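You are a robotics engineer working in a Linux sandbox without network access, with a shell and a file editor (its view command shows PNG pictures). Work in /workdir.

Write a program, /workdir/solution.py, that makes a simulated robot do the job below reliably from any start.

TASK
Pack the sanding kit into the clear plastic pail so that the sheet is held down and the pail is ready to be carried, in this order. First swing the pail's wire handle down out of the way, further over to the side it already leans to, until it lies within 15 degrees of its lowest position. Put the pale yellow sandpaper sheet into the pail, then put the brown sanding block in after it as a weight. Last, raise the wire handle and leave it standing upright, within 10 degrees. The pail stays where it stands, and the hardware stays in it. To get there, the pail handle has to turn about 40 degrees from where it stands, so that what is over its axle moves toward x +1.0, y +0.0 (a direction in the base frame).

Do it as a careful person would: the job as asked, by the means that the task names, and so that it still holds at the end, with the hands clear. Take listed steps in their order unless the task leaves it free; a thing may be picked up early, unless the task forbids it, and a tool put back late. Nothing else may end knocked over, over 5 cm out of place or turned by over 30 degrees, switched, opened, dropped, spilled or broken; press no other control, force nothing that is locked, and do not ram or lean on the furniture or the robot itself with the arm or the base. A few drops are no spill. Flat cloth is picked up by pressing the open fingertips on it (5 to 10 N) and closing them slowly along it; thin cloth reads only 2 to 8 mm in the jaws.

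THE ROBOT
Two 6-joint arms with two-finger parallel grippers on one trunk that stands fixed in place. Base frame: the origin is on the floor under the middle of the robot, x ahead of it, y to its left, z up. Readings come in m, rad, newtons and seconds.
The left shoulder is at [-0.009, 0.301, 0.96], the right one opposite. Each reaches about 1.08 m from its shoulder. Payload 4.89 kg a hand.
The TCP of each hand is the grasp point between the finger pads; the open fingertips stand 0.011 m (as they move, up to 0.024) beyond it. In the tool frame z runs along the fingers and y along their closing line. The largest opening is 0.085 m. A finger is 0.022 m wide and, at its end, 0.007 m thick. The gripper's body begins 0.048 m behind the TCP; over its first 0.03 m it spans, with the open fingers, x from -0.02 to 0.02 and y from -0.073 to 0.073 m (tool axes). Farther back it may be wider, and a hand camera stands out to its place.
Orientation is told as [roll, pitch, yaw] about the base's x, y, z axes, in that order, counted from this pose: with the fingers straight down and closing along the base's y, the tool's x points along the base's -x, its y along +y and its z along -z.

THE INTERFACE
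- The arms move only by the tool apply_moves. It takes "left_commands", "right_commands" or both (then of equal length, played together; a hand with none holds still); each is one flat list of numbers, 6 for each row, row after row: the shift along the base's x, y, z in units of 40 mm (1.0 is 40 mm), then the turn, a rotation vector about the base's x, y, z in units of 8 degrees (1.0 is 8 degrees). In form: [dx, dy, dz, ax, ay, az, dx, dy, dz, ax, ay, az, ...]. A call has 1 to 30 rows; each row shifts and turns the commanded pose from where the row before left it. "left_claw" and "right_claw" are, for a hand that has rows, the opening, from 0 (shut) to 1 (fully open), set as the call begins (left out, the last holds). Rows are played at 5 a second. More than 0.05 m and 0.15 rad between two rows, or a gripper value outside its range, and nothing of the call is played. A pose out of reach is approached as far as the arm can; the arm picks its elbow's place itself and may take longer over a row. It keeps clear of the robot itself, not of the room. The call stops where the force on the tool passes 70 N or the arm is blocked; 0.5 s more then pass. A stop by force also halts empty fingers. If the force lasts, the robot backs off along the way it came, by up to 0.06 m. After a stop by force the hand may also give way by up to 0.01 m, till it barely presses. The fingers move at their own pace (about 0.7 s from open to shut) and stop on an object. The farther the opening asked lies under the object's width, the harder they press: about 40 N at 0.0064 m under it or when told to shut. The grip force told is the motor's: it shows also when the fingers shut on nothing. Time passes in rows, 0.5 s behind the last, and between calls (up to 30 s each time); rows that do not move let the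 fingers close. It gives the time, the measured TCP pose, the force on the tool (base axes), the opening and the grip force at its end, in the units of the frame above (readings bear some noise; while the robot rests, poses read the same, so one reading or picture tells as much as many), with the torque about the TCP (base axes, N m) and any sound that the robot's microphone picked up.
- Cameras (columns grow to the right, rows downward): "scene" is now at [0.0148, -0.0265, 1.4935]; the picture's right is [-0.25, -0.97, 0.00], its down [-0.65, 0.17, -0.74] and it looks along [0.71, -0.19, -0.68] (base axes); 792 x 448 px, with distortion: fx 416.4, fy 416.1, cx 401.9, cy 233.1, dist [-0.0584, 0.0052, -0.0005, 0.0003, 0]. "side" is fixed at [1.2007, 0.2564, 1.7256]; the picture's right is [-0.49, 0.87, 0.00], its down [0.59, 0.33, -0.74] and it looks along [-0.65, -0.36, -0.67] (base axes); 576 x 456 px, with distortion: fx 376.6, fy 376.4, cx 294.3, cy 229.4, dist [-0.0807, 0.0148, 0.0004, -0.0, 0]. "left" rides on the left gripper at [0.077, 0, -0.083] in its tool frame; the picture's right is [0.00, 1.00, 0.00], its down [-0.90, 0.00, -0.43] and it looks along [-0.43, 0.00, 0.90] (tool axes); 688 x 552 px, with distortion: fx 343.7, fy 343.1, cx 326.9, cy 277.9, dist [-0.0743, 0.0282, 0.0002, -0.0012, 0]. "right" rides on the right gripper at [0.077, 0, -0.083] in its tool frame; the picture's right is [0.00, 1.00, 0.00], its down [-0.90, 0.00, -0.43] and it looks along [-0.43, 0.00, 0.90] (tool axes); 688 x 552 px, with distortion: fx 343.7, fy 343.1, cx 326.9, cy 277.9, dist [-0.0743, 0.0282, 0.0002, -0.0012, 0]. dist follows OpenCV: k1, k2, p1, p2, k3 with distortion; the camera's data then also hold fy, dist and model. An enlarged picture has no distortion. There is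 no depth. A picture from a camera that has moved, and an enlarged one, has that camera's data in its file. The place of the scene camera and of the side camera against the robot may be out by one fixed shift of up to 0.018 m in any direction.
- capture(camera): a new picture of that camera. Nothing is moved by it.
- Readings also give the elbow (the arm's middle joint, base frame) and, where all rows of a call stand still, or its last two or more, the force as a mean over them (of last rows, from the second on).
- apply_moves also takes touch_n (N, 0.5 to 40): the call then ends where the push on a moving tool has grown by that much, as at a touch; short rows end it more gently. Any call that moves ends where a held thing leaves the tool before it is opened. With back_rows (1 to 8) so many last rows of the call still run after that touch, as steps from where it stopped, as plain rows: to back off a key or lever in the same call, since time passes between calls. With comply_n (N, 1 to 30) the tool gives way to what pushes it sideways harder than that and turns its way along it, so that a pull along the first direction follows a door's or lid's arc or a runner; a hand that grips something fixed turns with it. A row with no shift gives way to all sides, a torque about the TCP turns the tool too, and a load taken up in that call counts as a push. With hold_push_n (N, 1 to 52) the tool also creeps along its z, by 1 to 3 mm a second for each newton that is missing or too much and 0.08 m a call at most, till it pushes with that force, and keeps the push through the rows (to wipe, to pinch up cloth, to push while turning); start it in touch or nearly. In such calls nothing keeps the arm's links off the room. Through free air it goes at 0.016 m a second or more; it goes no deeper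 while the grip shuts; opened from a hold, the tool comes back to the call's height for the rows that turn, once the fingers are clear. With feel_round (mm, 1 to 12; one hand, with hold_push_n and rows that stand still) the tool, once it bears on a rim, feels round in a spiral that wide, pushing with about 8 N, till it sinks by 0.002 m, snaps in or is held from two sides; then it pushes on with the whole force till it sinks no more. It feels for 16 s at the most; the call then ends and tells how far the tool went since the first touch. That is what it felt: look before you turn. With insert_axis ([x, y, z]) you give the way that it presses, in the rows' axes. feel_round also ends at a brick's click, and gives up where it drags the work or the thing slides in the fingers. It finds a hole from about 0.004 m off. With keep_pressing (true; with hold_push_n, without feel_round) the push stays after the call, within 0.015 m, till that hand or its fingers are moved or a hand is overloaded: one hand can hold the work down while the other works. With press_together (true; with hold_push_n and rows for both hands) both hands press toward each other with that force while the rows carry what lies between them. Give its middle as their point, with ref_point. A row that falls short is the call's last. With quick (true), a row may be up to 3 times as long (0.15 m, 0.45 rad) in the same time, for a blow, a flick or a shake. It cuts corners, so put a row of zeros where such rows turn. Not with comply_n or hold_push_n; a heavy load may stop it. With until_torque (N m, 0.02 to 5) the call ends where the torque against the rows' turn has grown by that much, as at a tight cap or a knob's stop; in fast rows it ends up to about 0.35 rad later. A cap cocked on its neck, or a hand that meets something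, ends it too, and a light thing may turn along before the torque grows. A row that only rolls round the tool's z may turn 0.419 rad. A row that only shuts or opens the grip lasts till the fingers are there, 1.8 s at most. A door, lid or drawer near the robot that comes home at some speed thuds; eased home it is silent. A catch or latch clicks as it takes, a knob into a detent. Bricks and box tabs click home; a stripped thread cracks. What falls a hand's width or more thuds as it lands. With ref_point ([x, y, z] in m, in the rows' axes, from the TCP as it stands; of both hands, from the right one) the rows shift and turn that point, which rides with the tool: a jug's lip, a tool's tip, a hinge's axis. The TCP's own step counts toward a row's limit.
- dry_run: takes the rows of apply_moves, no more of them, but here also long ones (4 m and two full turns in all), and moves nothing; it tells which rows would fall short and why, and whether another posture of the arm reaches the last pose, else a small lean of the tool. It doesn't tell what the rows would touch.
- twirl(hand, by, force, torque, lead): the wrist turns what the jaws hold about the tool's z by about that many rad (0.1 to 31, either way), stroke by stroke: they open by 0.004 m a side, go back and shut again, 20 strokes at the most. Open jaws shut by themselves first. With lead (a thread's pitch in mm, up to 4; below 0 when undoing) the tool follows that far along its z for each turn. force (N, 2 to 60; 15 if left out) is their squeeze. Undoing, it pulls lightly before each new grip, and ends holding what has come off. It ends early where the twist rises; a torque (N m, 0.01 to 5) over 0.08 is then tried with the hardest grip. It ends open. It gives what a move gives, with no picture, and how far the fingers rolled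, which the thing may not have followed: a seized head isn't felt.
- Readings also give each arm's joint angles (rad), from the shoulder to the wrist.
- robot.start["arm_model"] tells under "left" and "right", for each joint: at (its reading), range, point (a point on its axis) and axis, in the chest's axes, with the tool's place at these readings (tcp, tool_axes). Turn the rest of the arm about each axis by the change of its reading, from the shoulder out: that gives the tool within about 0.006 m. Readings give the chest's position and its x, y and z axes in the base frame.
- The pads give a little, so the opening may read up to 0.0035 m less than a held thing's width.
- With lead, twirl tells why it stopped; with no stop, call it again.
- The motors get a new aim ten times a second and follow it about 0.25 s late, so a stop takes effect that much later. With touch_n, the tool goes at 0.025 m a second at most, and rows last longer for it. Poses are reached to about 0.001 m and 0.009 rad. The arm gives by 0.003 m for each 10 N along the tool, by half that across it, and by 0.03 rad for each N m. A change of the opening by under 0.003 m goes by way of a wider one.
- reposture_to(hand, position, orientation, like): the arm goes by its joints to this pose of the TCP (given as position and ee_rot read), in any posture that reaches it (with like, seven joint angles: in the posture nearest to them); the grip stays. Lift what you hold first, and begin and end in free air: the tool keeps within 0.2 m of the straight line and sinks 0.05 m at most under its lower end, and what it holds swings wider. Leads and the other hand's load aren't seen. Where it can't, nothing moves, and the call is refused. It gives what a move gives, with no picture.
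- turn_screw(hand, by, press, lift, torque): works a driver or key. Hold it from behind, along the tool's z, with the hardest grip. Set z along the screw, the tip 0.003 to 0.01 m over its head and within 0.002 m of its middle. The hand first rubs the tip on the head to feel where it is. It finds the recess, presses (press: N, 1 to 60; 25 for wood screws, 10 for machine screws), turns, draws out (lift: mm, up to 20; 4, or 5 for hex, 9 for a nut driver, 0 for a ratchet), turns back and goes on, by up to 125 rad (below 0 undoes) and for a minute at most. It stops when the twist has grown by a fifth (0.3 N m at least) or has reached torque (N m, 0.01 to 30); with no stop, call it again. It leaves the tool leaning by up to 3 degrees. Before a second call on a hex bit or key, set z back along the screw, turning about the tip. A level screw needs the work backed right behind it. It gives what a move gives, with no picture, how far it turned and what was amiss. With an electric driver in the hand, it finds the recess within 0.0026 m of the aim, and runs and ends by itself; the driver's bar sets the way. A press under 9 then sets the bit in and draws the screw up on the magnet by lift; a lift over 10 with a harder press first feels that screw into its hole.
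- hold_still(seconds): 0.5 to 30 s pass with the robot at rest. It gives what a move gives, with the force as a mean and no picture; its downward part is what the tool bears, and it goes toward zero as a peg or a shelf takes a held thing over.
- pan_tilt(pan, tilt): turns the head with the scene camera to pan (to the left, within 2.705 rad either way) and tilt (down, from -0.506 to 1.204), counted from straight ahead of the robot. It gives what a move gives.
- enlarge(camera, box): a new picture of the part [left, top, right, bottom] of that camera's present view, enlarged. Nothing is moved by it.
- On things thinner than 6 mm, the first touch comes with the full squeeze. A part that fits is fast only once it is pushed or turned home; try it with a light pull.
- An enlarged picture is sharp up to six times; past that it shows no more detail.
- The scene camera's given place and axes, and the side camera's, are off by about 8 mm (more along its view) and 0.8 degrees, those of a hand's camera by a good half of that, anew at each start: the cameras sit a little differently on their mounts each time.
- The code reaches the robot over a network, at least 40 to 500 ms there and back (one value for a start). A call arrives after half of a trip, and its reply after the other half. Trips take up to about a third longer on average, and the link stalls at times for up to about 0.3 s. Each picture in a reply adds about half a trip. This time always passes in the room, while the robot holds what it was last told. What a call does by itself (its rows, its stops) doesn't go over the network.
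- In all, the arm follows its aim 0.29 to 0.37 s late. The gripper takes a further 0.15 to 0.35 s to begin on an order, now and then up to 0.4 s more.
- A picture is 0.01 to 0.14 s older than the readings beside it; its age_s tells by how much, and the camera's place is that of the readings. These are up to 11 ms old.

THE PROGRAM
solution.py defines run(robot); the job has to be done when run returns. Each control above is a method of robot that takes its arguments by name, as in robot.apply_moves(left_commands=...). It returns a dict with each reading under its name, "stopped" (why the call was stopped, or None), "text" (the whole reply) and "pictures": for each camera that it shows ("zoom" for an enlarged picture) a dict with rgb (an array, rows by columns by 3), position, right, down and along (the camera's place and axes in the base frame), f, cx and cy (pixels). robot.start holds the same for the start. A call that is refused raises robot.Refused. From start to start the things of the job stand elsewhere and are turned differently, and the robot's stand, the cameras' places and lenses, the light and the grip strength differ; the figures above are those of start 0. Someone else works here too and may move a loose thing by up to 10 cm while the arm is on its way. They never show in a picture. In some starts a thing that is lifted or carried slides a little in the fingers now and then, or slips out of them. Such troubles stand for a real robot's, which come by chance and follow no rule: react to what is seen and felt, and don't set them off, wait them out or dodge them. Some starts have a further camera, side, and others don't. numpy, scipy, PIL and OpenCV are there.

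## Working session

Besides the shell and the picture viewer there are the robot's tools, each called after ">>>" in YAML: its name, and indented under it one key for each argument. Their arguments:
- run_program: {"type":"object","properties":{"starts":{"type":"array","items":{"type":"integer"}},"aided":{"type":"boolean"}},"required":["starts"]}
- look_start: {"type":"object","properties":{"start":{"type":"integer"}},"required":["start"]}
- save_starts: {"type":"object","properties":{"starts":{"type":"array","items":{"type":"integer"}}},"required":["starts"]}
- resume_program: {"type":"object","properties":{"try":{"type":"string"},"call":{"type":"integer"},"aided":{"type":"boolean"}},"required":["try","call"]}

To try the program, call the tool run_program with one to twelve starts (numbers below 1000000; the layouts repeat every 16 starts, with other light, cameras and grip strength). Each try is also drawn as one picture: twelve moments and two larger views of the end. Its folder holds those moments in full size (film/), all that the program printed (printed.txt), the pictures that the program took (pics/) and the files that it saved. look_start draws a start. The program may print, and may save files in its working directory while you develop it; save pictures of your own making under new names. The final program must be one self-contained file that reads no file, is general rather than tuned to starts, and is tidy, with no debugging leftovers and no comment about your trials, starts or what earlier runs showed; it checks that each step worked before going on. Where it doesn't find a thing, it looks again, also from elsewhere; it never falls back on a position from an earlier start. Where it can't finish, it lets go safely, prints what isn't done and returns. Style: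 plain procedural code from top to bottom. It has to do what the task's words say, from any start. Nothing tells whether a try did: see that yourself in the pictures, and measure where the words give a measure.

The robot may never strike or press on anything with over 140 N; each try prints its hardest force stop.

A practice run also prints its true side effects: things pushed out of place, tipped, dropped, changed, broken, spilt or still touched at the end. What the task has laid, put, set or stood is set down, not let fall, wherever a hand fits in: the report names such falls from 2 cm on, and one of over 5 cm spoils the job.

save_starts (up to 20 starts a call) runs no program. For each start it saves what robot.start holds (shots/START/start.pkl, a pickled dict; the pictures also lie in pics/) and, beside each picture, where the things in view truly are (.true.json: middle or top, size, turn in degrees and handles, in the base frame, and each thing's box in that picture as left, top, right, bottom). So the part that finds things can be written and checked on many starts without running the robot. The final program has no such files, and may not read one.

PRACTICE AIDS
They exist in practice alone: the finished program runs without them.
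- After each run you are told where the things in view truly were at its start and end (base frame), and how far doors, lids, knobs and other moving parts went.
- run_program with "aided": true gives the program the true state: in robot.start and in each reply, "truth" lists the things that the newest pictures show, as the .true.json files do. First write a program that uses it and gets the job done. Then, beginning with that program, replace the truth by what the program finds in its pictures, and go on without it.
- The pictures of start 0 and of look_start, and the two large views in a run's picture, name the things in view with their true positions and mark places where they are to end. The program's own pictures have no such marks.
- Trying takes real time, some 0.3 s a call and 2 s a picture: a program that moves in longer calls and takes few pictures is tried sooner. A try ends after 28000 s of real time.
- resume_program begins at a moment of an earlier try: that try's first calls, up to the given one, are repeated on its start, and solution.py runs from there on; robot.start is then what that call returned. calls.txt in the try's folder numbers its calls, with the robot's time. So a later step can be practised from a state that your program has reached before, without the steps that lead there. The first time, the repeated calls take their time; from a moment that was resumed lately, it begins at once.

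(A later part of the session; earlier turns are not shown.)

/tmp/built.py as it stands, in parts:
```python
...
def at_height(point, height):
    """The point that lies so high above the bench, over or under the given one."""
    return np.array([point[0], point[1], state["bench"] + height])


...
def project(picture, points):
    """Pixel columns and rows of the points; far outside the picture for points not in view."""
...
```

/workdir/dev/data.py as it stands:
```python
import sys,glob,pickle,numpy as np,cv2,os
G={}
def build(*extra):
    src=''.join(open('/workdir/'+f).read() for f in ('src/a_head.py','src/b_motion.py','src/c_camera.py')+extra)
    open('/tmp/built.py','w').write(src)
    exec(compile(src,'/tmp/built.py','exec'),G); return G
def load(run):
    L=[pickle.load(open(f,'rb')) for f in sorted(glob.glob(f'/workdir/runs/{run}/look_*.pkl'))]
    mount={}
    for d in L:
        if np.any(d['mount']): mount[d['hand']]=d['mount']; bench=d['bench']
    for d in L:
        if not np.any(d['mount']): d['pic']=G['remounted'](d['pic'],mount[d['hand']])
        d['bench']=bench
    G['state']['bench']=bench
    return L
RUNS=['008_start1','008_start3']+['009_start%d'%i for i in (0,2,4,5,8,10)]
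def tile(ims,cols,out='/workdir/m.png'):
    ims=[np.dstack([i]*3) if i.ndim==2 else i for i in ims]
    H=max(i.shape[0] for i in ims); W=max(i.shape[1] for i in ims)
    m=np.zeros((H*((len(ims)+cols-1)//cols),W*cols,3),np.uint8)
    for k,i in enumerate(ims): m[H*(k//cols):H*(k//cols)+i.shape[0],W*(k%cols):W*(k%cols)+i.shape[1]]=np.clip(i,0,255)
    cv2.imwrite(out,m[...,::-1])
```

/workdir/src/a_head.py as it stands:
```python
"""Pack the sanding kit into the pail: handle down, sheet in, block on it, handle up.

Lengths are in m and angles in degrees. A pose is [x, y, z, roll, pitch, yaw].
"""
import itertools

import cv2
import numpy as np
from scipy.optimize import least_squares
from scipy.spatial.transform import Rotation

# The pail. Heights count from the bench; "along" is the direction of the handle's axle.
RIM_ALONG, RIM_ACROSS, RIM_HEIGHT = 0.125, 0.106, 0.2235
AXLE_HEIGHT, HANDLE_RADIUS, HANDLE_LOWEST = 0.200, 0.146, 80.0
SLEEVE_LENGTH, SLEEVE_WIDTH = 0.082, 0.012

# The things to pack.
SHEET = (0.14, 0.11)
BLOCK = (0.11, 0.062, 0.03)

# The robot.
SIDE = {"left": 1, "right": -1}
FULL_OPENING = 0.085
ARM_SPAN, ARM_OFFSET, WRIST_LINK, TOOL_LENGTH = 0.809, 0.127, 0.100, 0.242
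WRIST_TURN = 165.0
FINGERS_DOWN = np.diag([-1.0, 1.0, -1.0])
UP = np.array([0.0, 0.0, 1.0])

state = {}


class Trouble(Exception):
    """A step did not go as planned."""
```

```bash
cd /workdir && cat > src/d_find.py <<'EOF'


# ---------------------------------------------------------------- finding things

def level_grid(middle, reach, pitch):
    """A square of points on the bench about the middle: x grows by column, y by row."""
    steps = np.arange(-reach, reach, pitch)
    x, y = np.meshgrid(middle[0] + steps, middle[1] + steps)
    return np.dstack([x, y, np.full_like(x, state["bench"])])


def sample(picture, layer, points):
    """The layer's values where the picture shows the points, and NaN where it does not."""
    layer = np.where(picture["free"], layer, np.nan).astype(np.float32)
    return cv2.remap(layer, *project(picture, points), cv2.INTER_LINEAR, borderValue=np.nan)


def log_colours(picture, blur):
    return np.log(cv2.GaussianBlur(picture["rgb"].astype(np.float32), (0, 0), blur) + 4)


def patches(view, grid, levels, least_area, most_area):
    """The patches that stand out of a view from above, each with the rectangle around it."""
    pitch = grid[0, 1, 0] - grid[0, 0, 0]
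    for level in levels:
        mask = cv2.morphologyEx((view > level).astype(np.uint8), cv2.MORPH_OPEN, np.ones((5, 5)))
        _, labels, stats, _ = cv2.connectedComponentsWithStats(mask)
        for label, area in enumerate(stats[:, cv2.CC_STAT_AREA] * pitch ** 2):
            if label == 0 or not least_area < area < most_area:
                continue
            inside = labels == label
            away = cv2.distanceTransform((~inside).astype(np.uint8), cv2.DIST_L2, 3) * pitch
            around = view[(away > 0.005) & (away < 0.015) & np.isfinite(view)]
            if len(around) < 100:
                continue
            centre, sides, yaw = cv2.minAreaRect(grid[inside][:, :2].astype(np.float32))
            length, width = max(sides) + pitch, min(sides) + pitch
            box = cv2.boxPoints(cv2.minAreaRect(np.argwhere(inside)[:, ::-1].astype(np.float32)))
            shown = cv2.fillConvexPoly(np.zeros_like(mask), box.round().astype(np.int32), 1).astype(bool) & np.isfinite(view)
            own = np.median(view[inside])
            yield dict(centre=at_height(centre, 0), yaw=yaw + 90 * (sides[0] < sides[1]), length=length, width=width,
                       fill=inside.sum() / shown.sum(), inside=inside, spread=np.std(view[inside]), level=level,
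                       contrast=own - np.percentile(around, 75), middle=(own + np.median(around)) / 2)


def see_sheet(picture, middle, reach, height=0.0):
    """The pale yellow, even patches of about the sheet's size; it may be creased."""
    grid = level_grid(middle, reach, 0.002)
    view = sample(picture, log_colours(picture, 2.0) @ YELLOWNESS, grid + height * UP)
    if np.isfinite(view).sum() < 1000:
        return []
    found = []
    for patch in patches(view, grid, np.nanmedian(view) + np.arange(0.0, 0.11, 0.008), 0.003, 0.02):
        if abs(patch["level"] - patch["middle"]) < 0.008 and patch["length"] < 0.17 and patch["width"] < 0.13:
            found.append(patch)
    return found


def see_block(picture, middle, reach, height=0.0):
    """The brown, speckled patches that fit the block's foot, however it lies."""
    grid = level_grid(middle, reach, 0.002)
    brown = log_colours(picture, 1.0) @ BROWNNESS
    foot = sample(picture, brown, grid + height * UP)
    if np.isfinite(foot).sum() < 1000:
        return []
    found = []
    for length, width, tall in (BLOCK, (BLOCK[0], BLOCK[2], BLOCK[1]), (BLOCK[1], BLOCK[2], BLOCK[0])):
        view = np.minimum(foot, sample(picture, brown, grid + (height + tall) * UP))
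        for patch in patches(view, grid, [np.nanmedian(foot) + 0.1], 0.5 * length * width, 1.6 * length * width):
            found.append(dict(patch, size=(length, width, tall), misfit=abs(patch["length"] - length) + abs(patch["width"] - width)))
    return found
EOF
sed -i 's/^BLOCK = (0.11, 0.062, 0.03)/BLOCK = (0.11, 0.062, 0.03)\nYELLOWNESS, BROWNNESS = np.float32([-2.3, 3.3, -1.0]), np.float32([1.0, -1.0, 0.0])/' src/a_head.py
cat > dev/t2.py <<'EOF'
import sys,time; sys.path.insert(0,'dev')
from data import *
g=build('src/d_find.py')
what=sys.argv[1]; ns=[int(n) for n in sys.argv[2].split(',')]
for run in RUNS[:int(sys.argv[3])]:
    L=load(run); print(run)
    for n in ns:
        d=L[n]; T=d['truth']['sandpaper sheet' if what=='sheet' else 'sanding block']; c=np.array(T['centre'])
        t=time.time()
        F=g['see_'+what](d['pic'],np.array([.75,0,0]) if n<10 else c,0.5 if n<10 else 0.22)
        for f in F:
            e=(f['centre']-c)[:2]
            print('  %2d %s e(%6.1f %6.1f) yaw%6.1f L%.0f W%.0f fill%.2f con%.3f spr%.3f'%(n,'OK ' if np.linalg.norm(e)<.02 else 'BAD',*e*1e3,f['yaw'],f['length']*1e3,f['width']*1e3,f['fill'],f['contrast'],f['spread']),f.get('size',''),T.get('yaw',''),'t%.1f'%(time.time()-t))
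EOF
python dev/t2.py sheet 0,1,2,3,4,5,6,7,8,9,10,13,14,19,20 3
```

```text
008_start1
   0 BAD e(-479.0 -423.8) yaw   7.1 L86 W54 fill0.66 con0.016 spr0.007   t0.5
   0 BAD e(-283.7 -447.1) yaw 105.5 L160 W110 fill0.61 con0.023 spr0.008   t0.5
   0 BAD e(-646.7  -94.0) yaw  66.8 L154 W100 fill0.54 con0.014 spr0.006   t0.5
   0 BAD e(-622.0   52.0) yaw  90.0 L78 W74 fill0.55 con0.013 spr0.005   t0.5
   0 BAD e(-274.6 -440.6) yaw 138.7 L158 W88 fill0.57 con0.017 spr0.006   t0.5
   0 OK  e(   1.8   -1.7) yaw 120.1 L151 W121 fill0.89 con0.047 spr0.010   t0.5
   0 OK  e(   3.3   -0.7) yaw 117.2 L143 W117 fill0.90 con0.044 spr0.008   t0.5
   0 OK  e(   1.7   -0.7) yaw 118.1 L139 W110 fill0.90 con0.038 spr0.006   t0.5
   0 OK  e(  -1.5    1.5) yaw 122.4 L130 W93 fill0.61 con0.009 spr0.004   t0.5
   1 BAD e(-657.0 -121.0) yaw  90.0 L96 W68 fill0.48 con0.012 spr0.007   t0.5
   1 BAD e(-255.0 -440.0) yaw  90.0 L102 W88 fill0.58 con0.011 spr0.004   t0.5
   1 BAD e(  -2.0 -466.0) yaw   0.0 L106 W62 fill0.65 con0.014 spr0.005   t0.5
   1 BAD e(  13.3 -361.1) yaw  48.0 L113 W91 fill0.44 con0.006 spr0.002   t0.5
   1 BAD e(  30.2 -224.0) yaw  97.3 L106 W44 fill0.64 con0.006 spr0.002   t0.5
   1 BAD e(-101.6 -198.0) yaw 177.5 L161 W60 fill0.44 con0.008 spr0.004   t0.5
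   1 BAD e( -21.0 -113.0) yaw 180.0 L164 W88 fill0.63 con0.014 spr0.007   t0.5
   1 OK  e(  -1.1   -4.3) yaw 117.4 L143 W122 fill0.85 con0.045 spr0.013   t0.5
   1 BAD e(-612.4  105.2) yaw 178.1 L126 W105 fill0.49 con0.013 spr0.006   t0.5
   1 BAD e(  -2.6 -105.4) yaw 177.8 L113 W65 fill0.69 con0.014 spr0.005   t0.5
   1 OK  e(  -1.8   -3.7) yaw 118.3 L141 W114 fill0.84 con0.042 spr0.011   t0.5
   1 BAD e(-294.0  395.0) yaw   0.0 L98 W64 fill0.71 con0.018 spr0.015   t0.5
   1 OK  e(  -8.4    9.2) yaw 117.9 L112 W107 fill0.84 con0.030 spr0.008   t0.5
   1 OK  e( -10.1    9.5) yaw 118.3 L108 W100 fill0.84 con0.029 spr0.006   t0.5
   1 OK  e( -12.2   10.4) yaw 116.6 L99 W93 fill0.80 con0.021 spr0.005   t0.5
   1 BAD e( -32.5   25.1) yaw  60.0 L89 W69 fill0.56 con0.010 spr0.003   t0.5
   1 BAD e(-537.0  285.0) yaw 180.0 L152 W36 fill0.58 con0.018 spr0.007   t0.5
   2 BAD e( -72.0 -496.9) yaw 145.2 L137 W58 fill0.73 con0.016 spr0.009   t0.4
   2 BAD e( -40.1 -443.3) yaw 140.2 L120 W48 fill0.73 con0.016 spr0.009   t0.4
   2 BAD e( -11.3 -372.3) yaw 143.7 L122 W55 fill0.47 con0.006 spr0.003   t0.4
   2 BAD e(-505.0 -224.6) yaw  97.1 L100 W62 fill0.63 con0.019 spr0.008   t0.4
   2 BAD e( 244.5  264.7) yaw 162.6 L151 W71 fill0.63 con0.011 spr0.004   t0.4
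   2 BAD e( 275.0  331.0) yaw  90.0 L72 W68 fill0.71 con0.013 spr0.006   t0.4
   2 OK  e(   4.5   -6.2) yaw 118.0 L160 W123 fill0.87 con0.044 spr0.011   t0.4
   2 OK  e(   1.8   -2.8) yaw 117.3 L147 W117 fill0.90 con0.042 spr0.009   t0.4
   2 OK  e(   1.6   -2.2) yaw 116.6 L142 W110 fill0.91 con0.038 spr0.007   t0.4
   2 BAD e(-254.0  319.0) yaw 180.0 L122 W60 fill0.47 con0.007 spr0.005   t0.4
   2 OK  e(  -0.3   -2.0) yaw 117.1 L136 W102 fill0.89 con0.030 spr0.005   t0.4
   2 OK  e(  -5.6   -4.4) yaw 112.0 L129 W94 fill0.67 con0.013 spr0.003   t0.4
   2 BAD e( 236.9   51.6) yaw  10.0 L140 W83 fill0.58 con0.010 spr0.003   t0.4
   3 BAD e(-333.9 -218.9) yaw   4.4 L77 W60 fill0.74 con0.036 spr0.012   t0.8
   3 BAD e(-562.0  109.0) yaw  90.0 L132 W42 fill0.77 con0.019 spr0.010   t0.8
   3 BAD e( -47.8 -480.1) yaw 110.6 L75 W68 fill0.82 con0.011 spr0.005   t0.8
   3 BAD e(-262.0 -457.0) yaw  90.0 L112 W102 fill0.57 con0.011 spr0.005   t0.8
   3 BAD e( -79.4 -114.9) yaw 141.7 L154 W89 fill0.54 con0.016 spr0.007   t0.8
   3 BAD e(-562.0  103.0) yaw  90.0 L116 W42 fill0.65 con0.021 spr0.008   t0.8
   3 BAD e(-235.0 -304.0) yaw 180.0 L80 W58 fill0.66 con0.009 spr0.004   t0.8
   3 BAD e(-187.8 -188.2) yaw   1.3 L155 W49 fill0.71 con0.011 spr0.004   t0.8
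   3 BAD e( -60.4 -127.2) yaw   2.7 L104 W63 fill0.62 con0.016 spr0.005   t0.8
   3 OK  e(   0.4   -2.8) yaw 116.6 L147 W120 fill0.87 con0.048 spr0.013   t0.8
   3 OK  e(  -2.7    0.5) yaw 117.6 L138 W112 fill0.73 con0.043 spr0.010   t0.8
   3 OK  e(  -4.0   13.0) yaw 180.0 L142 W96 fill0.73 con0.039 spr0.007   t0.8
   3 OK  e(  -5.7   13.5) yaw 178.7 L135 W90 fill0.72 con0.034 spr0.005   t0.8
   3 BAD e( -93.7  264.7) yaw 158.2 L103 W94 fill0.54 con0.013 spr0.004   t0.8
   4 BAD e(-251.9 -230.0) yaw  83.7 L157 W125 fill0.64 con0.013 spr0.006   t0.3
   4 BAD e(-374.3 -259.3) yaw 171.3 L85 W70 fill0.55 con0.018 spr0.005   t0.3
   4 BAD e(-506.0 -216.8) yaw  92.2 L115 W70 fill0.63 con0.014 spr0.006   t0.3
   4 BAD e(-514.2 -103.7) yaw 128.2 L108 W58 fill0.55 con0.010 spr0.009   t0.3
   4 BAD e(-557.7    9.7) yaw  46.5 L135 W111 fill0.63 con0.018 spr0.006   t0.3
   4 BAD e(-571.9   18.1) yaw 113.0 L114 W98 fill0.48 con0.013 spr0.004   t0.3
   4 BAD e(-520.0  228.0) yaw 168.0 L110 W69 fill0.45 con0.013 spr0.005   t0.3
   5 BAD e(-481.0 -493.0) yaw 180.0 L116 W56 fill0.51 con0.026 spr0.056   t0.4
   5 BAD e(-332.0 -219.0) yaw 180.0 L94 W80 fill0.60 con0.029 spr0.016   t0.4
   5 BAD e(-322.0  -53.0) yaw 180.0 L106 W44 fill0.72 con0.028 spr0.009   t0.4
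   5 BAD e(-572.2 -319.4) yaw  77.0 L147 W79 fill0.55 con0.016 spr0.006   t0.4
   5 BAD e(-334.9 -216.4) yaw  11.3 L86 W66 fill0.64 con0.035 spr0.014   t0.4
   5 BAD e(-407.7   68.9) yaw 106.9 L119 W71 fill0.48 con0.013 spr0.005   t0.4
   6 BAD e(-557.5   99.5) yaw  45.0 L124 W94 fill0.59 con0.023 spr0.008   t0.5
   6 BAD e(-557.9  101.3) yaw  43.3 L114 W88 fill0.51 con0.020 spr0.006   t0.5
   6 BAD e(-522.6  303.4) yaw 122.3 L151 W77 fill0.46 con0.015 spr0.007   t0.5
   6 BAD e(-251.0 -455.0) yaw 174.8 L151 W125 fill0.55 con0.013 spr0.004   t0.5
   6 BAD e(-420.0  231.0) yaw 180.0 L86 W76 fill0.61 con0.052 spr0.016   t0.5
   6 OK  e(   2.4   -3.2) yaw 117.8 L153 W118 fill0.92 con0.051 spr0.011   t0.5
   6 BAD e(-421.0  231.0) yaw 180.0 L76 W76 fill0.64 con0.054 spr0.015   t0.5
   6 OK  e(   0.4   -1.7) yaw 118.7 L148 W113 fill0.92 con0.047 spr0.008   t0.5
   6 BAD e( 142.2  251.8) yaw 165.0 L167 W40 fill0.51 con0.029 spr0.011   t0.5
   6 OK  e(   0.5   -1.1) yaw 118.0 L142 W109 fill0.92 con0.042 spr0.006   t0.5
   6 BAD e( 211.0 -148.9) yaw 142.6 L159 W74 fill0.73 con0.017 spr0.007   t0.5
   6 BAD e( 218.0 -151.1) yaw 145.4 L125 W68 fill0.59 con0.014 spr0.005   t0.5
   7 BAD e(-439.0 -411.0) yaw   0.0 L168 W76 fill0.66 con0.024 spr0.095   t0.7
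   7 BAD e(-566.1 -381.9) yaw  79.0 L104 W62 fill0.61 con0.015 spr0.006   t0.7
   7 BAD e(-333.8 -215.2) yaw   6.3 L82 W64 fill0.68 con0.038 spr0.037   t0.7
   7 BAD e( -92.9 -180.6) yaw  79.7 L120 W60 fill0.63 con0.010 spr0.004   t0.7
   7 BAD e(-423.0 -411.0) yaw   0.0 L128 W72 fill0.53 con0.019 spr0.120   t0.7
   7 BAD e(-470.7    5.5) yaw  50.6 L131 W84 fill0.56 con0.014 spr0.006   t0.7
   7 BAD e(-573.0   38.0) yaw  90.0 L166 W68 fill0.47 con0.011 spr0.007   t0.7
   7 BAD e(  31.0   -1.9) yaw  88.0 L169 W81 fill0.71 con0.050 spr0.013   t0.7
   7 BAD e(-222.1 -299.3) yaw  19.4 L90 W70 fill0.58 con0.011 spr0.005   t0.7
   7 BAD e(-223.0 -208.0) yaw  90.0 L78 W76 fill0.57 con0.008 spr0.005   t0.7
   7 BAD e(  29.9   -1.9) yaw  88.0 L165 W75 fill0.70 con0.048 spr0.010   t0.7
   7 BAD e(  29.2   -2.9) yaw  87.9 L159 W73 fill0.68 con0.046 spr0.008   t0.7
   7 BAD e(  23.7  221.6) yaw   3.7 L128 W65 fill0.64 con0.012 spr0.004   t0.7
   7 BAD e(-312.1  244.3) yaw  83.8 L116 W60 fill0.89 con0.086 spr0.058   t0.7
   7 BAD e(-312.5  244.9) yaw  83.8 L115 W59 fill0.87 con0.083 spr0.057   t0.7
   7 BAD e(-312.8  244.9) yaw  83.8 L111 W59 fill0.86 con0.079 spr0.056   t0.7
   7 BAD e( 287.6 -332.6) yaw  96.8 L140 W35 fill0.72 con0.034 spr0.017   t0.7
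   7 BAD e( 228.4  135.0) yaw  41.0 L142 W50 fill0.61 con0.009 spr0.004   t0.7
   7 BAD e(-318.0  253.0) yaw  90.0 L88 W50 fill0.85 con0.051 spr0.056   t0.7
   8 BAD e(-200.6 -345.8) yaw 130.2 L127 W62 fill0.63 con0.019 spr0.010   t0.4
   8 BAD e(   7.3 -206.4) yaw  61.3 L127 W74 fill0.46 con0.008 spr0.005   t0.4
   8 BAD e(-142.7 -199.6) yaw 169.8 L164 W69 fill0.55 con0.010 spr0.005   t0.4
   8 BAD e(-548.6  -96.9) yaw  46.4 L122 W110 fill0.60 con0.017 spr0.007   t0.4
   8 BAD e(-486.3   11.0) yaw  29.7 L111 W62 fill0.60 con0.016 spr0.006   t0.4
   8 BAD e(-205.7 -339.1) yaw 133.2 L99 W55 fill0.65 con0.020 spr0.008   t0.4
   8 OK  e(  -0.0   -1.8) yaw 118.7 L147 W118 fill0.91 con0.051 spr0.009   t0.4
   8 OK  e(  -0.1   -1.7) yaw 118.1 L144 W114 fill0.93 con0.051 spr0.007   t0.4
   8 BAD e( 198.0    3.0) yaw  90.0 L128 W94 fill0.97 con0.075 spr0.012   t0.4
   8 BAD e( 197.7    4.0) yaw  88.5 L124 W93 fill0.96 con0.073 spr0.011   t0.4
   8 OK  e(  -1.2   -1.6) yaw 116.6 L133 W102 fill0.49 con0.007 spr0.003   t0.4
   8 BAD e( 198.2    3.7) yaw  88.0 L124 W91 fill0.96 con0.070 spr0.010   t0.4
   9 BAD e( -21.8 -378.3) yaw 130.8 L147 W79 fill0.73 con0.008 spr0.004   t0.5
   9 BAD e(-340.4 -217.8) yaw  10.6 L79 W71 fill0.69 con0.046 spr0.029   t0.5
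   9 BAD e(-511.8  -81.7) yaw 150.3 L76 W76 fill0.63 con0.017 spr0.008   t0.5
   9 BAD e(-240.1  -67.8) yaw 165.3 L166 W53 fill0.60 con0.014 spr0.006   t0.5
   9 BAD e(-483.5 -389.9) yaw 132.0 L122 W61 fill0.62 con0.012 spr0.006   t0.5
   9 BAD e(-557.3 -233.9) yaw  44.1 L113 W89 fill0.52 con0.016 spr0.005   t0.5
   9 BAD e(-485.3   14.7) yaw  26.0 L120 W63 fill0.54 con0.012 spr0.005   t0.5
   9 BAD e(-605.2   66.0) yaw  40.4 L140 W70 fill0.44 con0.005 spr0.008   t0.5
   9 BAD e(-258.6 -448.7) yaw  92.3 L110 W91 fill0.56 con0.011 spr0.005   t0.5
   9 BAD e(-222.0 -256.0) yaw  90.0 L170 W102 fill0.61 con0.016 spr0.006   t0.5
   9 OK  e(   1.1   -1.2) yaw 117.9 L147 W117 fill0.91 con0.056 spr0.010   t0.5
   9 BAD e(-336.6  217.4) yaw 178.0 L137 W49 fill0.59 con0.011 spr0.005   t0.5
   9 OK  e(   0.3   -1.2) yaw 117.9 L144 W113 fill0.93 con0.055 spr0.008   t0.5
   9 BAD e( -47.9  244.1) yaw 138.1 L141 W78 fill0.47 con0.009 spr0.005   t0.5
   9 BAD e( -62.2  305.2) yaw 133.7 L122 W61 fill0.43 con0.008 spr0.007   t0.5
  10 OK  e(   1.0   -0.3) yaw 118.1 L147 W115 fill0.94 con0.056 spr0.009   t0.1
  10 OK  e(   2.0    0.0) yaw 116.6 L145 W113 fill0.94 con0.055 spr0.007   t0.1
  10 BAD e( -29.5  -10.1) yaw  88.0 L113 W90 fill0.44 con0.010 spr0.004   t0.1
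  13 OK  e(   0.7   -1.7) yaw 118.3 L146 W115 fill0.94 con0.048 spr0.006   t0.1
  13 OK  e(   0.3   -1.4) yaw 118.4 L143 W113 fill0.95 con0.048 spr0.005   t0.1
  13 BAD e( 186.6   21.3) yaw  91.1 L120 W65 fill0.62 con0.004 spr0.008   t0.1
  14 OK  e(  -0.3   -1.9) yaw 118.3 L145 W115 fill0.93 con0.045 spr0.010   t0.1
  14 OK  e(  -0.2   -1.3) yaw 119.1 L144 W113 fill0.95 con0.046 spr0.010   t0.1
  14 OK  e(   1.6   19.5) yaw 108.9 L105 W98 fill0.77 con0.010 spr0.009   t0.1
  19 BAD e(-138.8   32.1) yaw  93.0 L153 W67 fill0.57 con0.017 spr0.010   t0.1
  19 BAD e(-144.9   15.5) yaw  91.7 L104 W47 fill0.62 con0.017 spr0.008   t0.1
  19 OK  e(   8.2    5.7) yaw  81.9 L157 W104 fill0.79 con0.092 spr0.014   t0.1
  19 BAD e( 156.5  -24.4) yaw  58.0 L139 W76 fill0.47 con0.008 spr0.006   t0.1
  19 OK  e(   1.4    6.2) yaw  83.7 L155 W92 fill0.88 con0.091 spr0.012   t0.1
  19 BAD e( 160.0   54.0) yaw 180.0 L118 W58 fill0.62 con0.010 spr0.007   t0.1
  19 OK  e(  11.6   -8.9) yaw 105.5 L112 W67 fill0.45 con0.006 spr0.006   t0.1
  20 BAD e(-145.0   17.0) yaw  90.0 L112 W56 fill0.56 con0.014 spr0.009   t0.1
  20 BAD e( 113.0 -183.0) yaw 180.0 L100 W76 fill0.67 con0.010 spr0.007   t0.1
  20 OK  e(  10.6    0.1) yaw  82.3 L149 W111 fill0.79 con0.085 spr0.016   t0.1
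  20 BAD e( 121.5  189.9) yaw 169.4 L120 W56 fill0.65 con0.015 spr0.009   t0.1
  20 BAD e( 146.0  -58.0) yaw  90.0 L102 W66 fill0.66 con0.010 spr0.007   t0.1
  20 OK  e(   8.9    0.2) yaw  81.9 L149 W106 fill0.80 con0.085 spr0.014   t0.1
  20 OK  e(  -0.4    2.4) yaw  76.0 L141 W59 fill0.54 con0.014 spr0.005   t0.1
008_start3
   0 BAD e(-361.6 -556.1) yaw 100.1 L120 W64 fill0.55 con0.018 spr0.008   t0.5
   0 BAD e(-479.8 -512.8) yaw  16.9 L108 W86 fill0.54 con0.032 spr0.141   t0.5
   0 BAD e(-488.1 -404.1) yaw 164.9 L104 W80 fill0.56 con0.015 spr0.008   t0.5
   0 BAD e(-182.8  -79.6) yaw 164.1 L136 W53 fill0.52 con0.016 spr0.005   t0.5
   0 BAD e(-481.0 -523.0) yaw 180.0 L108 W68 fill0.49 con0.043 spr0.153   t0.5
   0 BAD e(-254.9 -449.8) yaw 111.0 L161 W118 fill0.58 con0.018 spr0.008   t0.5
   0 BAD e(  89.6 -234.7) yaw 107.7 L90 W62 fill0.53 con0.009 spr0.005   t0.5
   0 BAD e(-599.0    6.0) yaw  90.0 L114 W84 fill0.55 con0.017 spr0.009   t0.5
   0 BAD e(-262.4 -431.4) yaw  21.5 L113 W88 fill0.52 con0.013 spr0.007   t0.5
   0 BAD e(-441.3  240.4) yaw 155.9 L121 W66 fill0.45 con0.012 spr0.008   t0.5
   0 OK  e(   2.7   -0.0) yaw 118.1 L146 W119 fill0.89 con0.040 spr0.007   t0.5
   0 BAD e(-301.0  250.0) yaw 180.0 L156 W118 fill0.56 con0.018 spr0.007   t0.5
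   0 BAD e(-271.1  340.7) yaw  12.1 L168 W59 fill0.51 con0.020 spr0.008   t0.5
   0 OK  e(   1.2    0.9) yaw 117.3 L139 W113 fill0.87 con0.034 spr0.005   t0.5
   0 BAD e( 181.0  -80.0) yaw  90.0 L134 W44 fill0.81 con0.022 spr0.009   t0.5
   1 BAD e( 100.6 -544.2) yaw  82.6 L148 W84 fill0.70 con0.019 spr0.007   t0.6
   1 BAD e(-608.0 -131.0) yaw  90.0 L132 W66 fill0.61 con0.010 spr0.010   t0.6
   1 BAD e( 106.0 -584.0) yaw  90.0 L74 W54 fill0.86 con0.008 spr0.004   t0.6
   1 BAD e( 108.2 -365.6) yaw  97.1 L156 W62 fill0.51 con0.013 spr0.004   t0.6
   1 BAD e(  85.9 -240.9) yaw 177.7 L109 W64 fill0.47 con0.009 spr0.003   t0.6
   1 BAD e(-609.0 -157.0) yaw  90.0 L76 W64 fill0.63 con0.015 spr0.009   t0.6
   1 BAD e( 106.0  -90.0) yaw  90.0 L134 W50 fill0.80 con0.008 spr0.005   t0.6
   1 BAD e(-330.7 -552.8) yaw  20.8 L113 W77 fill0.50 con0.053 spr0.085   t0.6
   1 BAD e(-118.9 -206.6) yaw 111.3 L89 W64 fill0.55 con0.014 spr0.004   t0.6
   1 BAD e( -36.0  -90.0) yaw  90.0 L122 W102 fill0.70 con0.018 spr0.014   t0.6
   1 BAD e(  45.8  -26.4) yaw  30.5 L73 W56 fill0.86 con0.031 spr0.008   t0.6
   1 BAD e( -32.3  -73.0) yaw  36.9 L92 W63 fill0.59 con0.018 spr0.015   t0.6
   1 BAD e(-237.0  333.0) yaw 180.0 L136 W92 fill0.49 con0.021 spr0.013   t0.6
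   1 BAD e(-230.0  351.0) yaw 180.0 L122 W56 fill0.58 con0.018 spr0.012   t0.6
   2 BAD e(  55.8 -364.8) yaw 112.5 L152 W49 fill0.58 con0.010 spr0.004   t0.4
   2 BAD e(  -8.4 -359.8) yaw 100.3 L109 W60 fill0.61 con0.007 spr0.004   t0.4
   2 BAD e(-171.9 -286.0) yaw 144.0 L118 W60 fill0.52 con0.011 spr0.008   t0.4
   2 BAD e(-127.1 -195.0) yaw  16.2 L169 W95 fill0.38 con0.011 spr0.004   t0.4
   2 BAD e( 295.0  243.0) yaw 180.0 L128 W104 fill0.57 con0.013 spr0.007   t0.4
   2 BAD e(-241.2 -442.6) yaw  27.5 L93 W82 fill0.51 con0.016 spr0.005   t0.4
   2 BAD e( -81.0 -454.0) yaw  90.0 L78 W60 fill0.64 con0.014 spr0.006   t0.4
   2 BAD e( 321.0  263.0) yaw 180.0 L76 W56 fill0.72 con0.014 spr0.005   t0.4
   2 OK  e(   1.3   -0.2) yaw 118.2 L148 W120 fill0.89 con0.041 spr0.008   t0.4
   2 OK  e(   0.2    0.2) yaw 118.3 L142 W113 fill0.90 con0.037 spr0.006   t0.4
   2 BAD e( -92.4  350.0) yaw   9.0 L142 W51 fill0.47 con0.009 spr0.004   t0.4
   2 OK  e(   0.9    1.9) yaw 118.7 L129 W95 fill0.72 con0.012 spr0.003   t0.4
   2 BAD e( 230.1  -98.0) yaw  93.8 L136 W128 fill0.55 con0.011 spr0.006   t0.4
   2 BAD e( 200.9    8.0) yaw  37.6 L135 W127 fill0.40 con0.010 spr0.004   t0.4
< truncated lines 193-246 >
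...9.3  256.4) yaw 132.2 L106 W67 fill0.49 con0.014 spr0.005   t0.7
   7 OK  e(   2.4    1.7) yaw 120.7 L150 W129 fill0.87 con0.042 spr0.010   t0.7
   7 OK  e(   3.1    1.8) yaw 119.6 L146 W120 fill0.88 con0.038 spr0.008   t0.7
   7 OK  e(   3.2    1.9) yaw 118.6 L141 W112 fill0.88 con0.032 spr0.006   t0.7
   7 BAD e( -33.0  232.0) yaw 180.0 L120 W66 fill0.58 con0.015 spr0.007   t0.7
   7 OK  e(   2.6    2.5) yaw 118.4 L134 W106 fill0.79 con0.022 spr0.005   t0.7
   7 BAD e( 189.0 -493.0) yaw  90.0 L128 W64 fill0.57 con0.014 spr0.008   t0.7
   7 BAD e( 217.0    7.0) yaw  90.0 L148 W92 fill0.61 con0.008 spr0.006   t0.7
   8 BAD e( -20.9 -368.2) yaw 113.8 L112 W100 fill0.49 con0.007 spr0.004   t0.4
   8 BAD e(-217.6 -307.3) yaw 111.1 L107 W62 fill0.66 con0.013 spr0.007   t0.4
   8 BAD e(-484.6   18.0) yaw  23.8 L119 W45 fill0.57 con0.015 spr0.007   t0.4
   8 BAD e(-554.4  249.2) yaw  17.4 L160 W121 fill0.41 con0.007 spr0.006   t0.4
   8 OK  e(   3.8   -0.6) yaw 116.6 L144 W126 fill0.89 con0.045 spr0.009   t0.4
   8 OK  e(   3.2   -0.4) yaw 116.6 L142 W122 fill0.89 con0.045 spr0.007   t0.4
   8 BAD e(   1.8  312.3) yaw 137.4 L153 W78 fill0.43 con0.012 spr0.005   t0.4
   8 BAD e( 202.0 -102.0) yaw  90.0 L158 W98 fill0.87 con0.031 spr0.011   t0.4
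   8 BAD e( 201.0  -92.0) yaw  90.0 L134 W92 fill0.87 con0.024 spr0.009   t0.4
   9 BAD e(  -2.0 -551.0) yaw 180.0 L70 W68 fill0.78 con0.008 spr0.005   t0.5
   9 BAD e(  10.9 -473.1) yaw 167.9 L158 W87 fill0.63 con0.009 spr0.005   t0.5
   9 BAD e(-173.2  -79.0) yaw 161.0 L124 W49 fill0.59 con0.018 spr0.008   t0.5
   9 BAD e(-324.9 -550.3) yaw  18.4 L159 W70 fill0.45 con0.038 spr0.071   t0.5
   9 BAD e(-453.8 -421.3) yaw 178.2 L159 W77 fill0.53 con0.011 spr0.229   t0.5
   9 BAD e(-120.3 -190.2) yaw  29.4 L100 W95 fill0.51 con0.011 spr0.006   t0.5
   9 BAD e(-502.0   10.7) yaw  19.9 L142 W45 fill0.53 con0.011 spr0.006   t0.5
   9 BAD e( 100.5   88.5) yaw  71.6 L89 W62 fill0.69 con0.007 spr0.006   t0.5
   9 BAD e(-268.0 -432.0) yaw 180.0 L118 W78 fill0.54 con0.013 spr0.006   t0.5
   9 BAD e(-601.0 -135.0) yaw  90.0 L136 W80 fill0.40 con0.031 spr0.031   t0.5
   9 OK  e(   3.0    2.0) yaw 116.6 L146 W120 fill0.90 con0.047 spr0.008   t0.5
   9 OK  e(   1.6    1.2) yaw 117.9 L143 W115 fill0.91 con0.045 spr0.007   t0.5
   9 BAD e( 202.0  -61.0) yaw  90.0 L100 W90 fill0.56 con0.018 spr0.006   t0.5
  10 OK  e(   1.1    0.5) yaw 121.0 L149 W122 fill0.91 con0.046 spr0.009   t0.1
  10 OK  e(   3.4    1.2) yaw 116.6 L144 W118 fill0.92 con0.046 spr0.007   t0.1
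  10 BAD e(  28.3  -21.0) yaw 104.7 L76 W68 fill0.74 con0.009 spr0.004   t0.1
  13 OK  e(  -0.7   -1.5) yaw 117.8 L149 W118 fill0.90 con0.043 spr0.009   t0.1
  13 OK  e(  -0.6   -0.9) yaw 117.9 L146 W116 fill0.91 con0.043 spr0.008   t0.1
  14 OK  e(  -0.4   -0.2) yaw 116.6 L149 W116 fill0.92 con0.052 spr0.010   t0.1
  14 OK  e(  -0.7   -0.7) yaw 117.6 L147 W115 fill0.93 con0.051 spr0.009   t0.1
  14 OK  e(   9.1    7.7) yaw 123.0 L134 W80 fill0.47 con0.008 spr0.006   t0.1
  19 BAD e(-144.6   22.1) yaw  99.2 L125 W67 fill0.60 con0.010 spr0.008   t0.1
  19 BAD e( 166.0   12.0) yaw  90.0 L146 W106 fill0.51 con0.011 spr0.009   t0.1
  19 OK  e(   0.0   13.0) yaw  90.0 L164 W70 fill0.79 con0.091 spr0.013   t0.1
  19 BAD e( 167.0   31.0) yaw  90.0 L104 W104 fill0.38 con0.012 spr0.007   t0.1
  19 OK  e(  -0.8   11.6) yaw  92.4 L164 W65 fill0.83 con0.092 spr0.012   t0.1
  20 BAD e(-139.8   23.8) yaw  97.8 L115 W72 fill0.58 con0.009 spr0.007   t0.1
  20 BAD e(-145.8  179.7) yaw  82.6 L86 W55 fill0.80 con0.010 spr0.007   t0.1
  20 BAD e( 136.9 -171.0) yaw  69.4 L92 W68 fill0.51 con0.008 spr0.006   t0.1
  20 OK  e(   0.2    4.7) yaw  92.4 L153 W66 fill0.85 con0.091 spr0.014   t0.1
  20 OK  e(  -0.6    5.6) yaw  92.7 L152 W64 fill0.88 con0.091 spr0.013   t0.1
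009_start0
   0 BAD e(-486.4 -406.6) yaw 104.9 L115 W81 fill0.60 con0.015 spr0.008   t0.4
   0 BAD e(-651.0  -98.0) yaw  90.0 L130 W80 fill0.64 con0.019 spr0.008   t0.4
   0 BAD e(-489.0   29.0) yaw 180.0 L104 W80 fill0.57 con0.012 spr0.006   t0.4
   0 BAD e(-639.0   92.0) yaw 180.0 L104 W102 fill0.59 con0.018 spr0.008   t0.4
   0 BAD e( 127.0  219.0) yaw  90.0 L80 W60 fill0.75 con0.015 spr0.007   t0.4
   0 BAD e(-256.7 -462.4) yaw 106.9 L137 W84 fill0.69 con0.025 spr0.008   t0.4
   0 BAD e(-661.4 -101.0) yaw 112.2 L130 W59 fill0.45 con0.010 spr0.007   t0.4
   0 BAD e(-252.0 -461.9) yaw 109.7 L126 W76 fill0.70 con0.023 spr0.006   t0.4
   0 BAD e(  12.0  312.4) yaw  27.0 L167 W77 fill0.43 con0.013 spr0.005   t0.4
   0 BAD e(-250.0 -449.2) yaw 117.3 L94 W66 fill0.67 con0.013 spr0.005   t0.4
   0 OK  e(   4.9    1.1) yaw 118.6 L151 W129 fill0.89 con0.046 spr0.011   t0.4
   0 OK  e(   3.2    0.5) yaw 119.3 L145 W121 fill0.91 con0.044 spr0.008   t0.4
   0 OK  e(   2.4    0.5) yaw 119.2 L141 W114 fill0.92 con0.041 spr0.006   t0.4
   1 BAD e(-478.5 -419.6) yaw   2.3 L93 W59 fill0.59 con0.015 spr0.006   t0.5
   1 BAD e(-650.0 -157.0) yaw  90.0 L104 W82 fill0.65 con0.019 spr0.007   t0.5
   1 BAD e(-568.9 -148.0) yaw  87.7 L96 W46 fill0.71 con0.051 spr0.024   t0.5
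   1 BAD e(-488.0   30.0) yaw   0.0 L110 W82 fill0.60 con0.010 spr0.006   t0.5
   1 BAD e(-597.2   89.6) yaw 153.4 L143 W91 fill0.49 con0.011 spr0.005   t0.5
   1 BAD e(-225.0  390.0) yaw   0.0 L140 W74 fill0.63 con0.015 spr0.010   t0.5
   1 BAD e(-259.8  218.6) yaw  31.3 L162 W79 fill0.51 con0.019 spr0.008   t0.5
   2 BAD e(-187.0  -83.5) yaw 162.3 L135 W48 fill0.51 con0.014 spr0.006   t0.4
   2 BAD e(-497.9   22.0) yaw  21.2 L142 W69 fill0.44 con0.015 spr0.009   t0.4
   2 BAD e( -32.2 -439.7) yaw 144.2 L110 W43 fill0.72 con0.023 spr0.009   t0.4
   2 BAD e( -80.6 -487.2) yaw 145.4 L165 W67 fill0.50 con0.017 spr0.008   t0.4
   2 BAD e(  -1.6  385.2) yaw 178.6 L118 W67 fill0.43 con0.009 spr0.004   t0.4
   2 OK  e(   3.7   -0.1) yaw 118.6 L149 W121 fill0.89 con0.042 spr0.010   t0.4
   2 OK  e(   2.4    0.4) yaw 118.3 L143 W116 fill0.89 con0.039 spr0.008   t0.4
   2 OK  e(   2.2    0.4) yaw 118.5 L138 W110 fill0.88 con0.034 spr0.006   t0.4
   2 BAD e(-243.1  356.6) yaw   7.1 L155 W90 fill0.53 con0.009 spr0.005   t0.4
   2 OK  e(  16.0    6.9) yaw 117.9 L116 W57 fill0.57 con0.006 spr0.002   t0.4
   3 BAD e(-333.1 -217.9) yaw   7.1 L79 W57 fill0.70 con0.031 spr0.011   t0.5
   3 BAD e(  67.7 -139.1) yaw  27.6 L121 W85 fill0.62 con0.008 spr0.004   t0.5
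   3 BAD e(-489.0   31.0) yaw   0.0 L96 W72 fill0.54 con0.015 spr0.007   t0.5
   3 BAD e(  99.0 -486.2) yaw 109.1 L81 W77 fill0.66 con0.011 spr0.005   t0.5
   3 BAD e( 103.0 -360.0) yaw  90.0 L130 W44 fill0.68 con0.011 spr0.005   t0.5
   3 BAD e(  92.1 -224.9) yaw  59.0 L108 W73 fill0.46 con0.010 spr0.003   t0.5
   3 BAD e(-427.8  237.4) yaw 153.4 L101 W78 fill0.49 con0.015 spr0.008   t0.5
   3 BAD e( -58.4 -464.7) yaw 129.8 L93 W62 fill0.61 con0.014 spr0.005   t0.5
   3 BAD e(-248.0 -432.0) yaw  90.0 L70 W70 fill0.63 con0.012 spr0.003   t0.5
   3 BAD e(-181.8 -190.3) yaw   5.5 L141 W44 fill0.54 con0.016 spr0.004   t0.5
   3 BAD e( -59.0 -130.0) yaw 180.0 L88 W54 fill0.74 con0.015 spr0.006   t0.5
   3 OK  e(   5.0    2.9) yaw 118.1 L143 W120 fill0.75 con0.037 spr0.009   t0.5
   3 OK  e(   2.6    2.8) yaw 116.6 L137 W111 fill0.75 con0.034 spr0.007   t0.5
   3 OK  e(   1.8    2.2) yaw 118.1 L136 W103 fill0.72 con0.028 spr0.005   t0.5
   3 BAD e( 275.0 -471.0) yaw  90.0 L100 W68 fill0.58 con0.020 spr0.005   t0.5
   3 BAD e( -18.4   23.0) yaw  25.0 L77 W74 fill0.71 con0.011 spr0.003   t0.5
   3 BAD e( -99.0  265.2) yaw  64.9 L135 W104 fill0.46 con0.011 spr0.005   t0.5
   3 BAD e( 232.0  -75.0) yaw 180.0 L130 W88 fill0.53 con0.012 spr0.004   t0.5
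   4 BAD e(-245.6 -237.0) yaw  91.5 L166 W90 fill0.74 con0.018 spr0.009   t0.2
   4 BAD e(-538.0  264.0) yaw  90.0 L142 W86 fill0.50 con0.008 spr0.008   t0.2
   4 BAD e(-479.9   30.3) yaw  45.8 L129 W74 fill0.39 con0.007 spr0.005   t0.2
   4 BAD e(-351.0  342.0) yaw 180.0 L116 W66 fill0.55 con0.010 spr0.007   t0.2
   4 BAD e(-570.0  454.0) yaw 180.0 L106 W50 fill0.63 con0.006 spr0.006   t0.2
   4 BAD e(-138.0  417.0) yaw 180.0 L114 W84 fill0.51 con0.008 spr0.004   t0.2
   5 BAD e(-485.0 -492.0) yaw 180.0 L120 W58 fill0.51 con0.024 spr0.048   t0.4
   5 BAD e( -26.0 -383.0) yaw  90.0 L124 W82 fill0.45 con0.008 spr0.004   t0.4
   5 BAD e(-336.5 -214.7) yaw  11.3 L85 W71 fill0.75 con0.064 spr0.029   t0.4
   5 BAD e( -28.1 -120.1) yaw  88.1 L153 W96 fill0.65 con0.007 spr0.017   t0.4
   5 BAD e(-576.4  146.3) yaw  98.3 L135 W107 fill0.51 con0.009 spr0.005   t0.4
   5 BAD e(-340.8 -215.3) yaw   9.5 L73 W69 fill0.78 con0.068 spr0.027   t0.4
   5 BAD e(-231.7  244.1) yaw 115.8 L131 W59 fill0.61 con0.011 spr0.009   t0.4
   5 BAD e(-328.0  222.0) yaw 180.0 L86 W54 fill0.67 con0.012 spr0.008   t0.4
   5 BAD e(-196.7 -318.3) yaw 136.5 L110 W68 fill0.54 con0.014 spr0.006   t0.4
   5 BAD e(-190.0 -230.0) yaw  90.0 L110 W66 fill0.51 con0.015 spr0.007   t0.4
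   5 BAD e(-344.5 -216.0) yaw  98.5 L68 W65 fill0.78 con0.065 spr0.026   t0.4
   6 BAD e(-556.4  103.4) yaw  55.6 L130 W84 fill0.51 con0.016 spr0.008   t0.6
   6 BAD e(-229.2  171.7) yaw 145.4 L165 W102 fill0.30 con0.006 spr0.005   t0.6
   6 BAD e( -71.0  146.0) yaw 180.0 L128 W86 fill0.46 con0.011 spr0.005   t0.6
   6 BAD e( 265.5  396.2) yaw 149.9 L114 W64 fill0.59 con0.017 spr0.007   t0.6
   6 BAD e(-261.5 -460.3) yaw   4.6 L128 W114 fill0.54 con0.011 spr0.004   t0.6
   6 BAD e(  67.5 -280.6) yaw  88.5 L137 W97 fill0.64 con0.007 spr0.004   t0.6
   6 BAD e(-219.5 -203.6) yaw 172.7 L140 W71 fill0.42 con0.012 spr0.004   t0.6
   6 BAD e(  55.7 -177.6) yaw 173.5 L114 W47 fill0.59 con0.008 spr0.003   t0.6
   6 BAD e(-420.0  234.0) yaw 180.0 L106 W78 fill0.52 con0.060 spr0.019   t0.6
   6 OK  e(  -2.2   -3.1) yaw 124.7 L161 W119 fill0.81 con0.046 spr0.011   t0.6
   6 BAD e(-417.0  235.0) yaw   0.0 L92 W76 fill0.56 con0.062 spr0.018   t0.6
   6 OK  e(  -1.8   -1.0) yaw 122.7 L153 W115 fill0.85 con0.044 spr0.008   t0.6
   6 BAD e(-430.0  234.0) yaw  90.0 L74 W58 fill0.76 con0.060 spr0.016   t0.6
   6 OK  e(   1.8    0.4) yaw 116.6 L142 W113 fill0.85 con0.041 spr0.007   t0.6
   6 BAD e(-144.0  457.0) yaw 180.0 L126 W44 fill0.65 con0.008 spr0.005   t0.6
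   6 BAD e( 214.9 -157.2) yaw 142.8 L128 W65 fill0.68 con0.013 spr0.007   t0.6
   7 BAD e(-285.3 -446.5) yaw 123.3 L138 W59 fill0.52 con0.018 spr0.010   t0.6
   7 BAD e(-567.0 -391.0) yaw  90.0 L104 W52 fill0.62 con0.014 spr0.007   t0.6
   7 BAD e(-334.4 -214.4) yaw   7.6 L82 W66 fill0.73 con0.041 spr0.026   t0.6
   7 BAD e( -94.0 -177.0) yaw  90.0 L92 W58 fill0.59 con0.009 spr0.003   t0.6
   7 BAD e(-462.0   27.3) yaw   2.4 L83 W74 fill0.68 con0.014 spr0.008   t0.6
   7 BAD e(-185.3 -265.4) yaw  75.5 L98 W75 fill0.47 con0.015 spr0.005   t0.6
   7 BAD e( -11.0  221.0) yaw   0.0 L164 W64 fill0.58 con0.017 spr0.007   t0.6
   7 BAD e(  29.0   -1.6) yaw  86.5 L163 W85 fill0.66 con0.039 spr0.006   t0.6
   7 BAD e(-312.0  259.7) yaw  82.2 L134 W57 fill0.89 con0.079 spr0.059   t0.6
   7 BAD e( -12.0  220.0) yaw 180.0 L102 W54 fill0.57 con0.016 spr0.005   t0.6
   7 BAD e(-312.3  259.6) yaw  81.9 L130 W56 fill0.87 con0.077 spr0.058   t0.6
   7 BAD e(-313.1  259.0) yaw  81.9 L128 W55 fill0.89 con0.074 spr0.058   t0.6
   7 BAD e( 219.7 -347.3) yaw  20.4 L137 W130 fill0.59 con0.017 spr0.007   t0.6
   7 BAD e( 218.9 -346.8) yaw   3.0 L112 W93 fill0.53 con0.012 spr0.005   t0.6
   7 BAD e( 218.5  121.5) yaw  45.0 L163 W63 fill0.61 con0.014 spr0.005   t0.6
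   7 BAD e(-315.0  263.0) yaw  81.9 L111 W50 fill0.68 con0.044 spr0.058   t0.6
   8 BAD e(-197.0 -332.0) yaw 135.0 L108 W63 fill0.56 con0.015 spr0.010   t0.4
   8 BAD e(-551.4  -87.7) yaw  74.6 L121 W62 fill0.56 con0.016 spr0.007   t0.4
   8 BAD e(-477.0   50.8) yaw  38.7 L168 W97 fill0.50 con0.015 spr0.008   t0.4
   8 BAD e(-132.7 -197.2) yaw 174.3 L141 W68 fill0.49 con0.007 spr0.005   t0.4
   8 OK  e(   2.2    0.0) yaw 118.6 L146 W117 fill0.90 con0.047 spr0.008   t0.4
   8 BAD e(-154.0  452.7) yaw  12.8 L146 W58 fill0.53 con0.016 spr0.007   t0.4
   8 OK  e(   1.9    0.4) yaw 117.6 L143 W112 fill0.90 con0.045 spr0.006   t0.4
   8 BAD e( 194.0   -5.0) yaw  90.0 L116 W82 fill0.97 con0.077 spr0.011   t0.4
   8 BAD e( 195.0   -4.0) yaw  90.0 L114 W80 fill0.98 con0.075 spr0.010   t0.4
   9 BAD e(-426.5 -424.8) yaw 136.9 L117 W85 fill0.50 con0.019 spr0.317   t0.5
   9 BAD e(-564.2 -227.9) yaw  76.4 L121 W85 fill0.53 con0.015 spr0.006   t0.5
   9 BAD e(-339.3 -215.3) yaw  12.5 L75 W68 fill0.77 con0.041 spr0.020   t0.5
   9 BAD e( -17.6 -389.1) yaw 132.6 L154 W66 fill0.53 con0.009 spr0.003   t0.5
   9 BAD e(-339.2 -213.4) yaw  10.0 L73 W64 fill0.69 con0.046 spr0.019   t0.5
   9 BAD e(-498.6   36.4) yaw  28.7 L129 W88 fill0.50 con0.014 spr0.008   t0.5
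   9 BAD e(-238.0 -448.5) yaw  82.1 L122 W107 fill0.63 con0.016 spr0.009   t0.5
   9 BAD e(-204.1 -277.4) yaw  56.6 L130 W75 fill0.52 con0.013 spr0.007   t0.5
   9 BAD e(-247.6 -445.4) yaw  80.0 L108 W83 fill0.54 con0.015 spr0.007   t0.5
   9 OK  e(   2.6    0.4) yaw 119.7 L148 W120 fill0.90 con0.049 spr0.009   t0.5
   9 OK  e(   2.3    0.2) yaw 118.3 L145 W115 fill0.91 con0.048 spr0.007   t0.5
   9 OK  e(  -5.9   -1.8) yaw 104.7 L133 W66 fill0.44 con0.005 spr0.002   t0.5
   9 BAD e( 206.0  -57.3) yaw  14.9 L100 W77 fill0.57 con0.015 spr0.007   t0.5
  10 BAD e(-145.3 -178.4) yaw   9.5 L116 W45 fill0.57 con0.012 spr0.004   t0.1
  10 OK  e(   3.6    0.8) yaw 116.6 L147 W124 fill0.90 con0.043 spr0.008   t0.1
  10 OK  e(   2.6   -0.2) yaw 116.6 L142 W117 fill0.93 con0.043 spr0.006   t0.1
  13 OK  e(   2.2    0.6) yaw 116.6 L146 W117 fill0.92 con0.044 spr0.007   t0.1
  13 OK  e(   1.6   -0.2) yaw 117.9 L144 W115 fill0.94 con0.044 spr0.006   t0.1
  14 OK  e(   1.1   -1.1) yaw 118.6 L146 W115 fill0.92 con0.042 spr0.010   t0.2
  14 OK  e(   1.0   -0.3) yaw 118.1 L144 W114 fill0.94 con0.043 spr0.009   t0.2
  14 BAD e( 176.0  -22.0) yaw  90.0 L110 W46 fill0.99 con0.078 spr0.015   t0.2
  14 BAD e( 174.0  -21.0) yaw  94.1 L111 W46 fill0.91 con0.078 spr0.014   t0.2
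  14 BAD e(   0.0   20.4) yaw 119.7 L105 W85 fill0.73 con0.009 spr0.008   t0.2
  19 BAD e(-140.9   11.6) yaw  91.5 L108 W63 fill0.58 con0.013 spr0.008   t0.2
  19 OK  e(   8.0   15.0) yaw  90.0 L156 W114 fill0.73 con0.090 spr0.016   t0.2
  19 BAD e( 169.0    4.2) yaw  92.7 L139 W106 fill0.47 con0.013 spr0.009   t0.2
  19 OK  e(   7.0   15.0) yaw  90.0 L156 W112 fill0.72 con0.090 spr0.015   t0.2
  19 BAD e( 187.2    0.4) yaw  87.9 L129 W65 fill0.48 con0.012 spr0.007   t0.2
  19 BAD e(  24.0   -4.2) yaw  87.0 L110 W61 fill0.65 con0.014 spr0.007   t0.2
  20 BAD e(-143.0   14.0) yaw  90.0 L98 W64 fill0.54 con0.011 spr0.007   t0.1
  20 BAD e( -40.0 -170.9) yaw 176.3 L106 W82 fill0.49 con0.017 spr0.116   t0.1
  20 BAD e( 118.0  189.0) yaw 180.0 L110 W60 fill0.62 con0.020 spr0.010   t0.1
  20 BAD e( 129.0 -179.0) yaw  90.0 L84 W80 fill0.46 con0.012 spr0.006   t0.1
  20 OK  e(  11.1    3.7) yaw  86.5 L145 W110 fill0.82 con0.095 spr0.017   t0.1
  20 OK  e(   7.0    4.0) yaw  90.0 L142 W108 fill0.82 con0.095 spr0.016   t0.1
```

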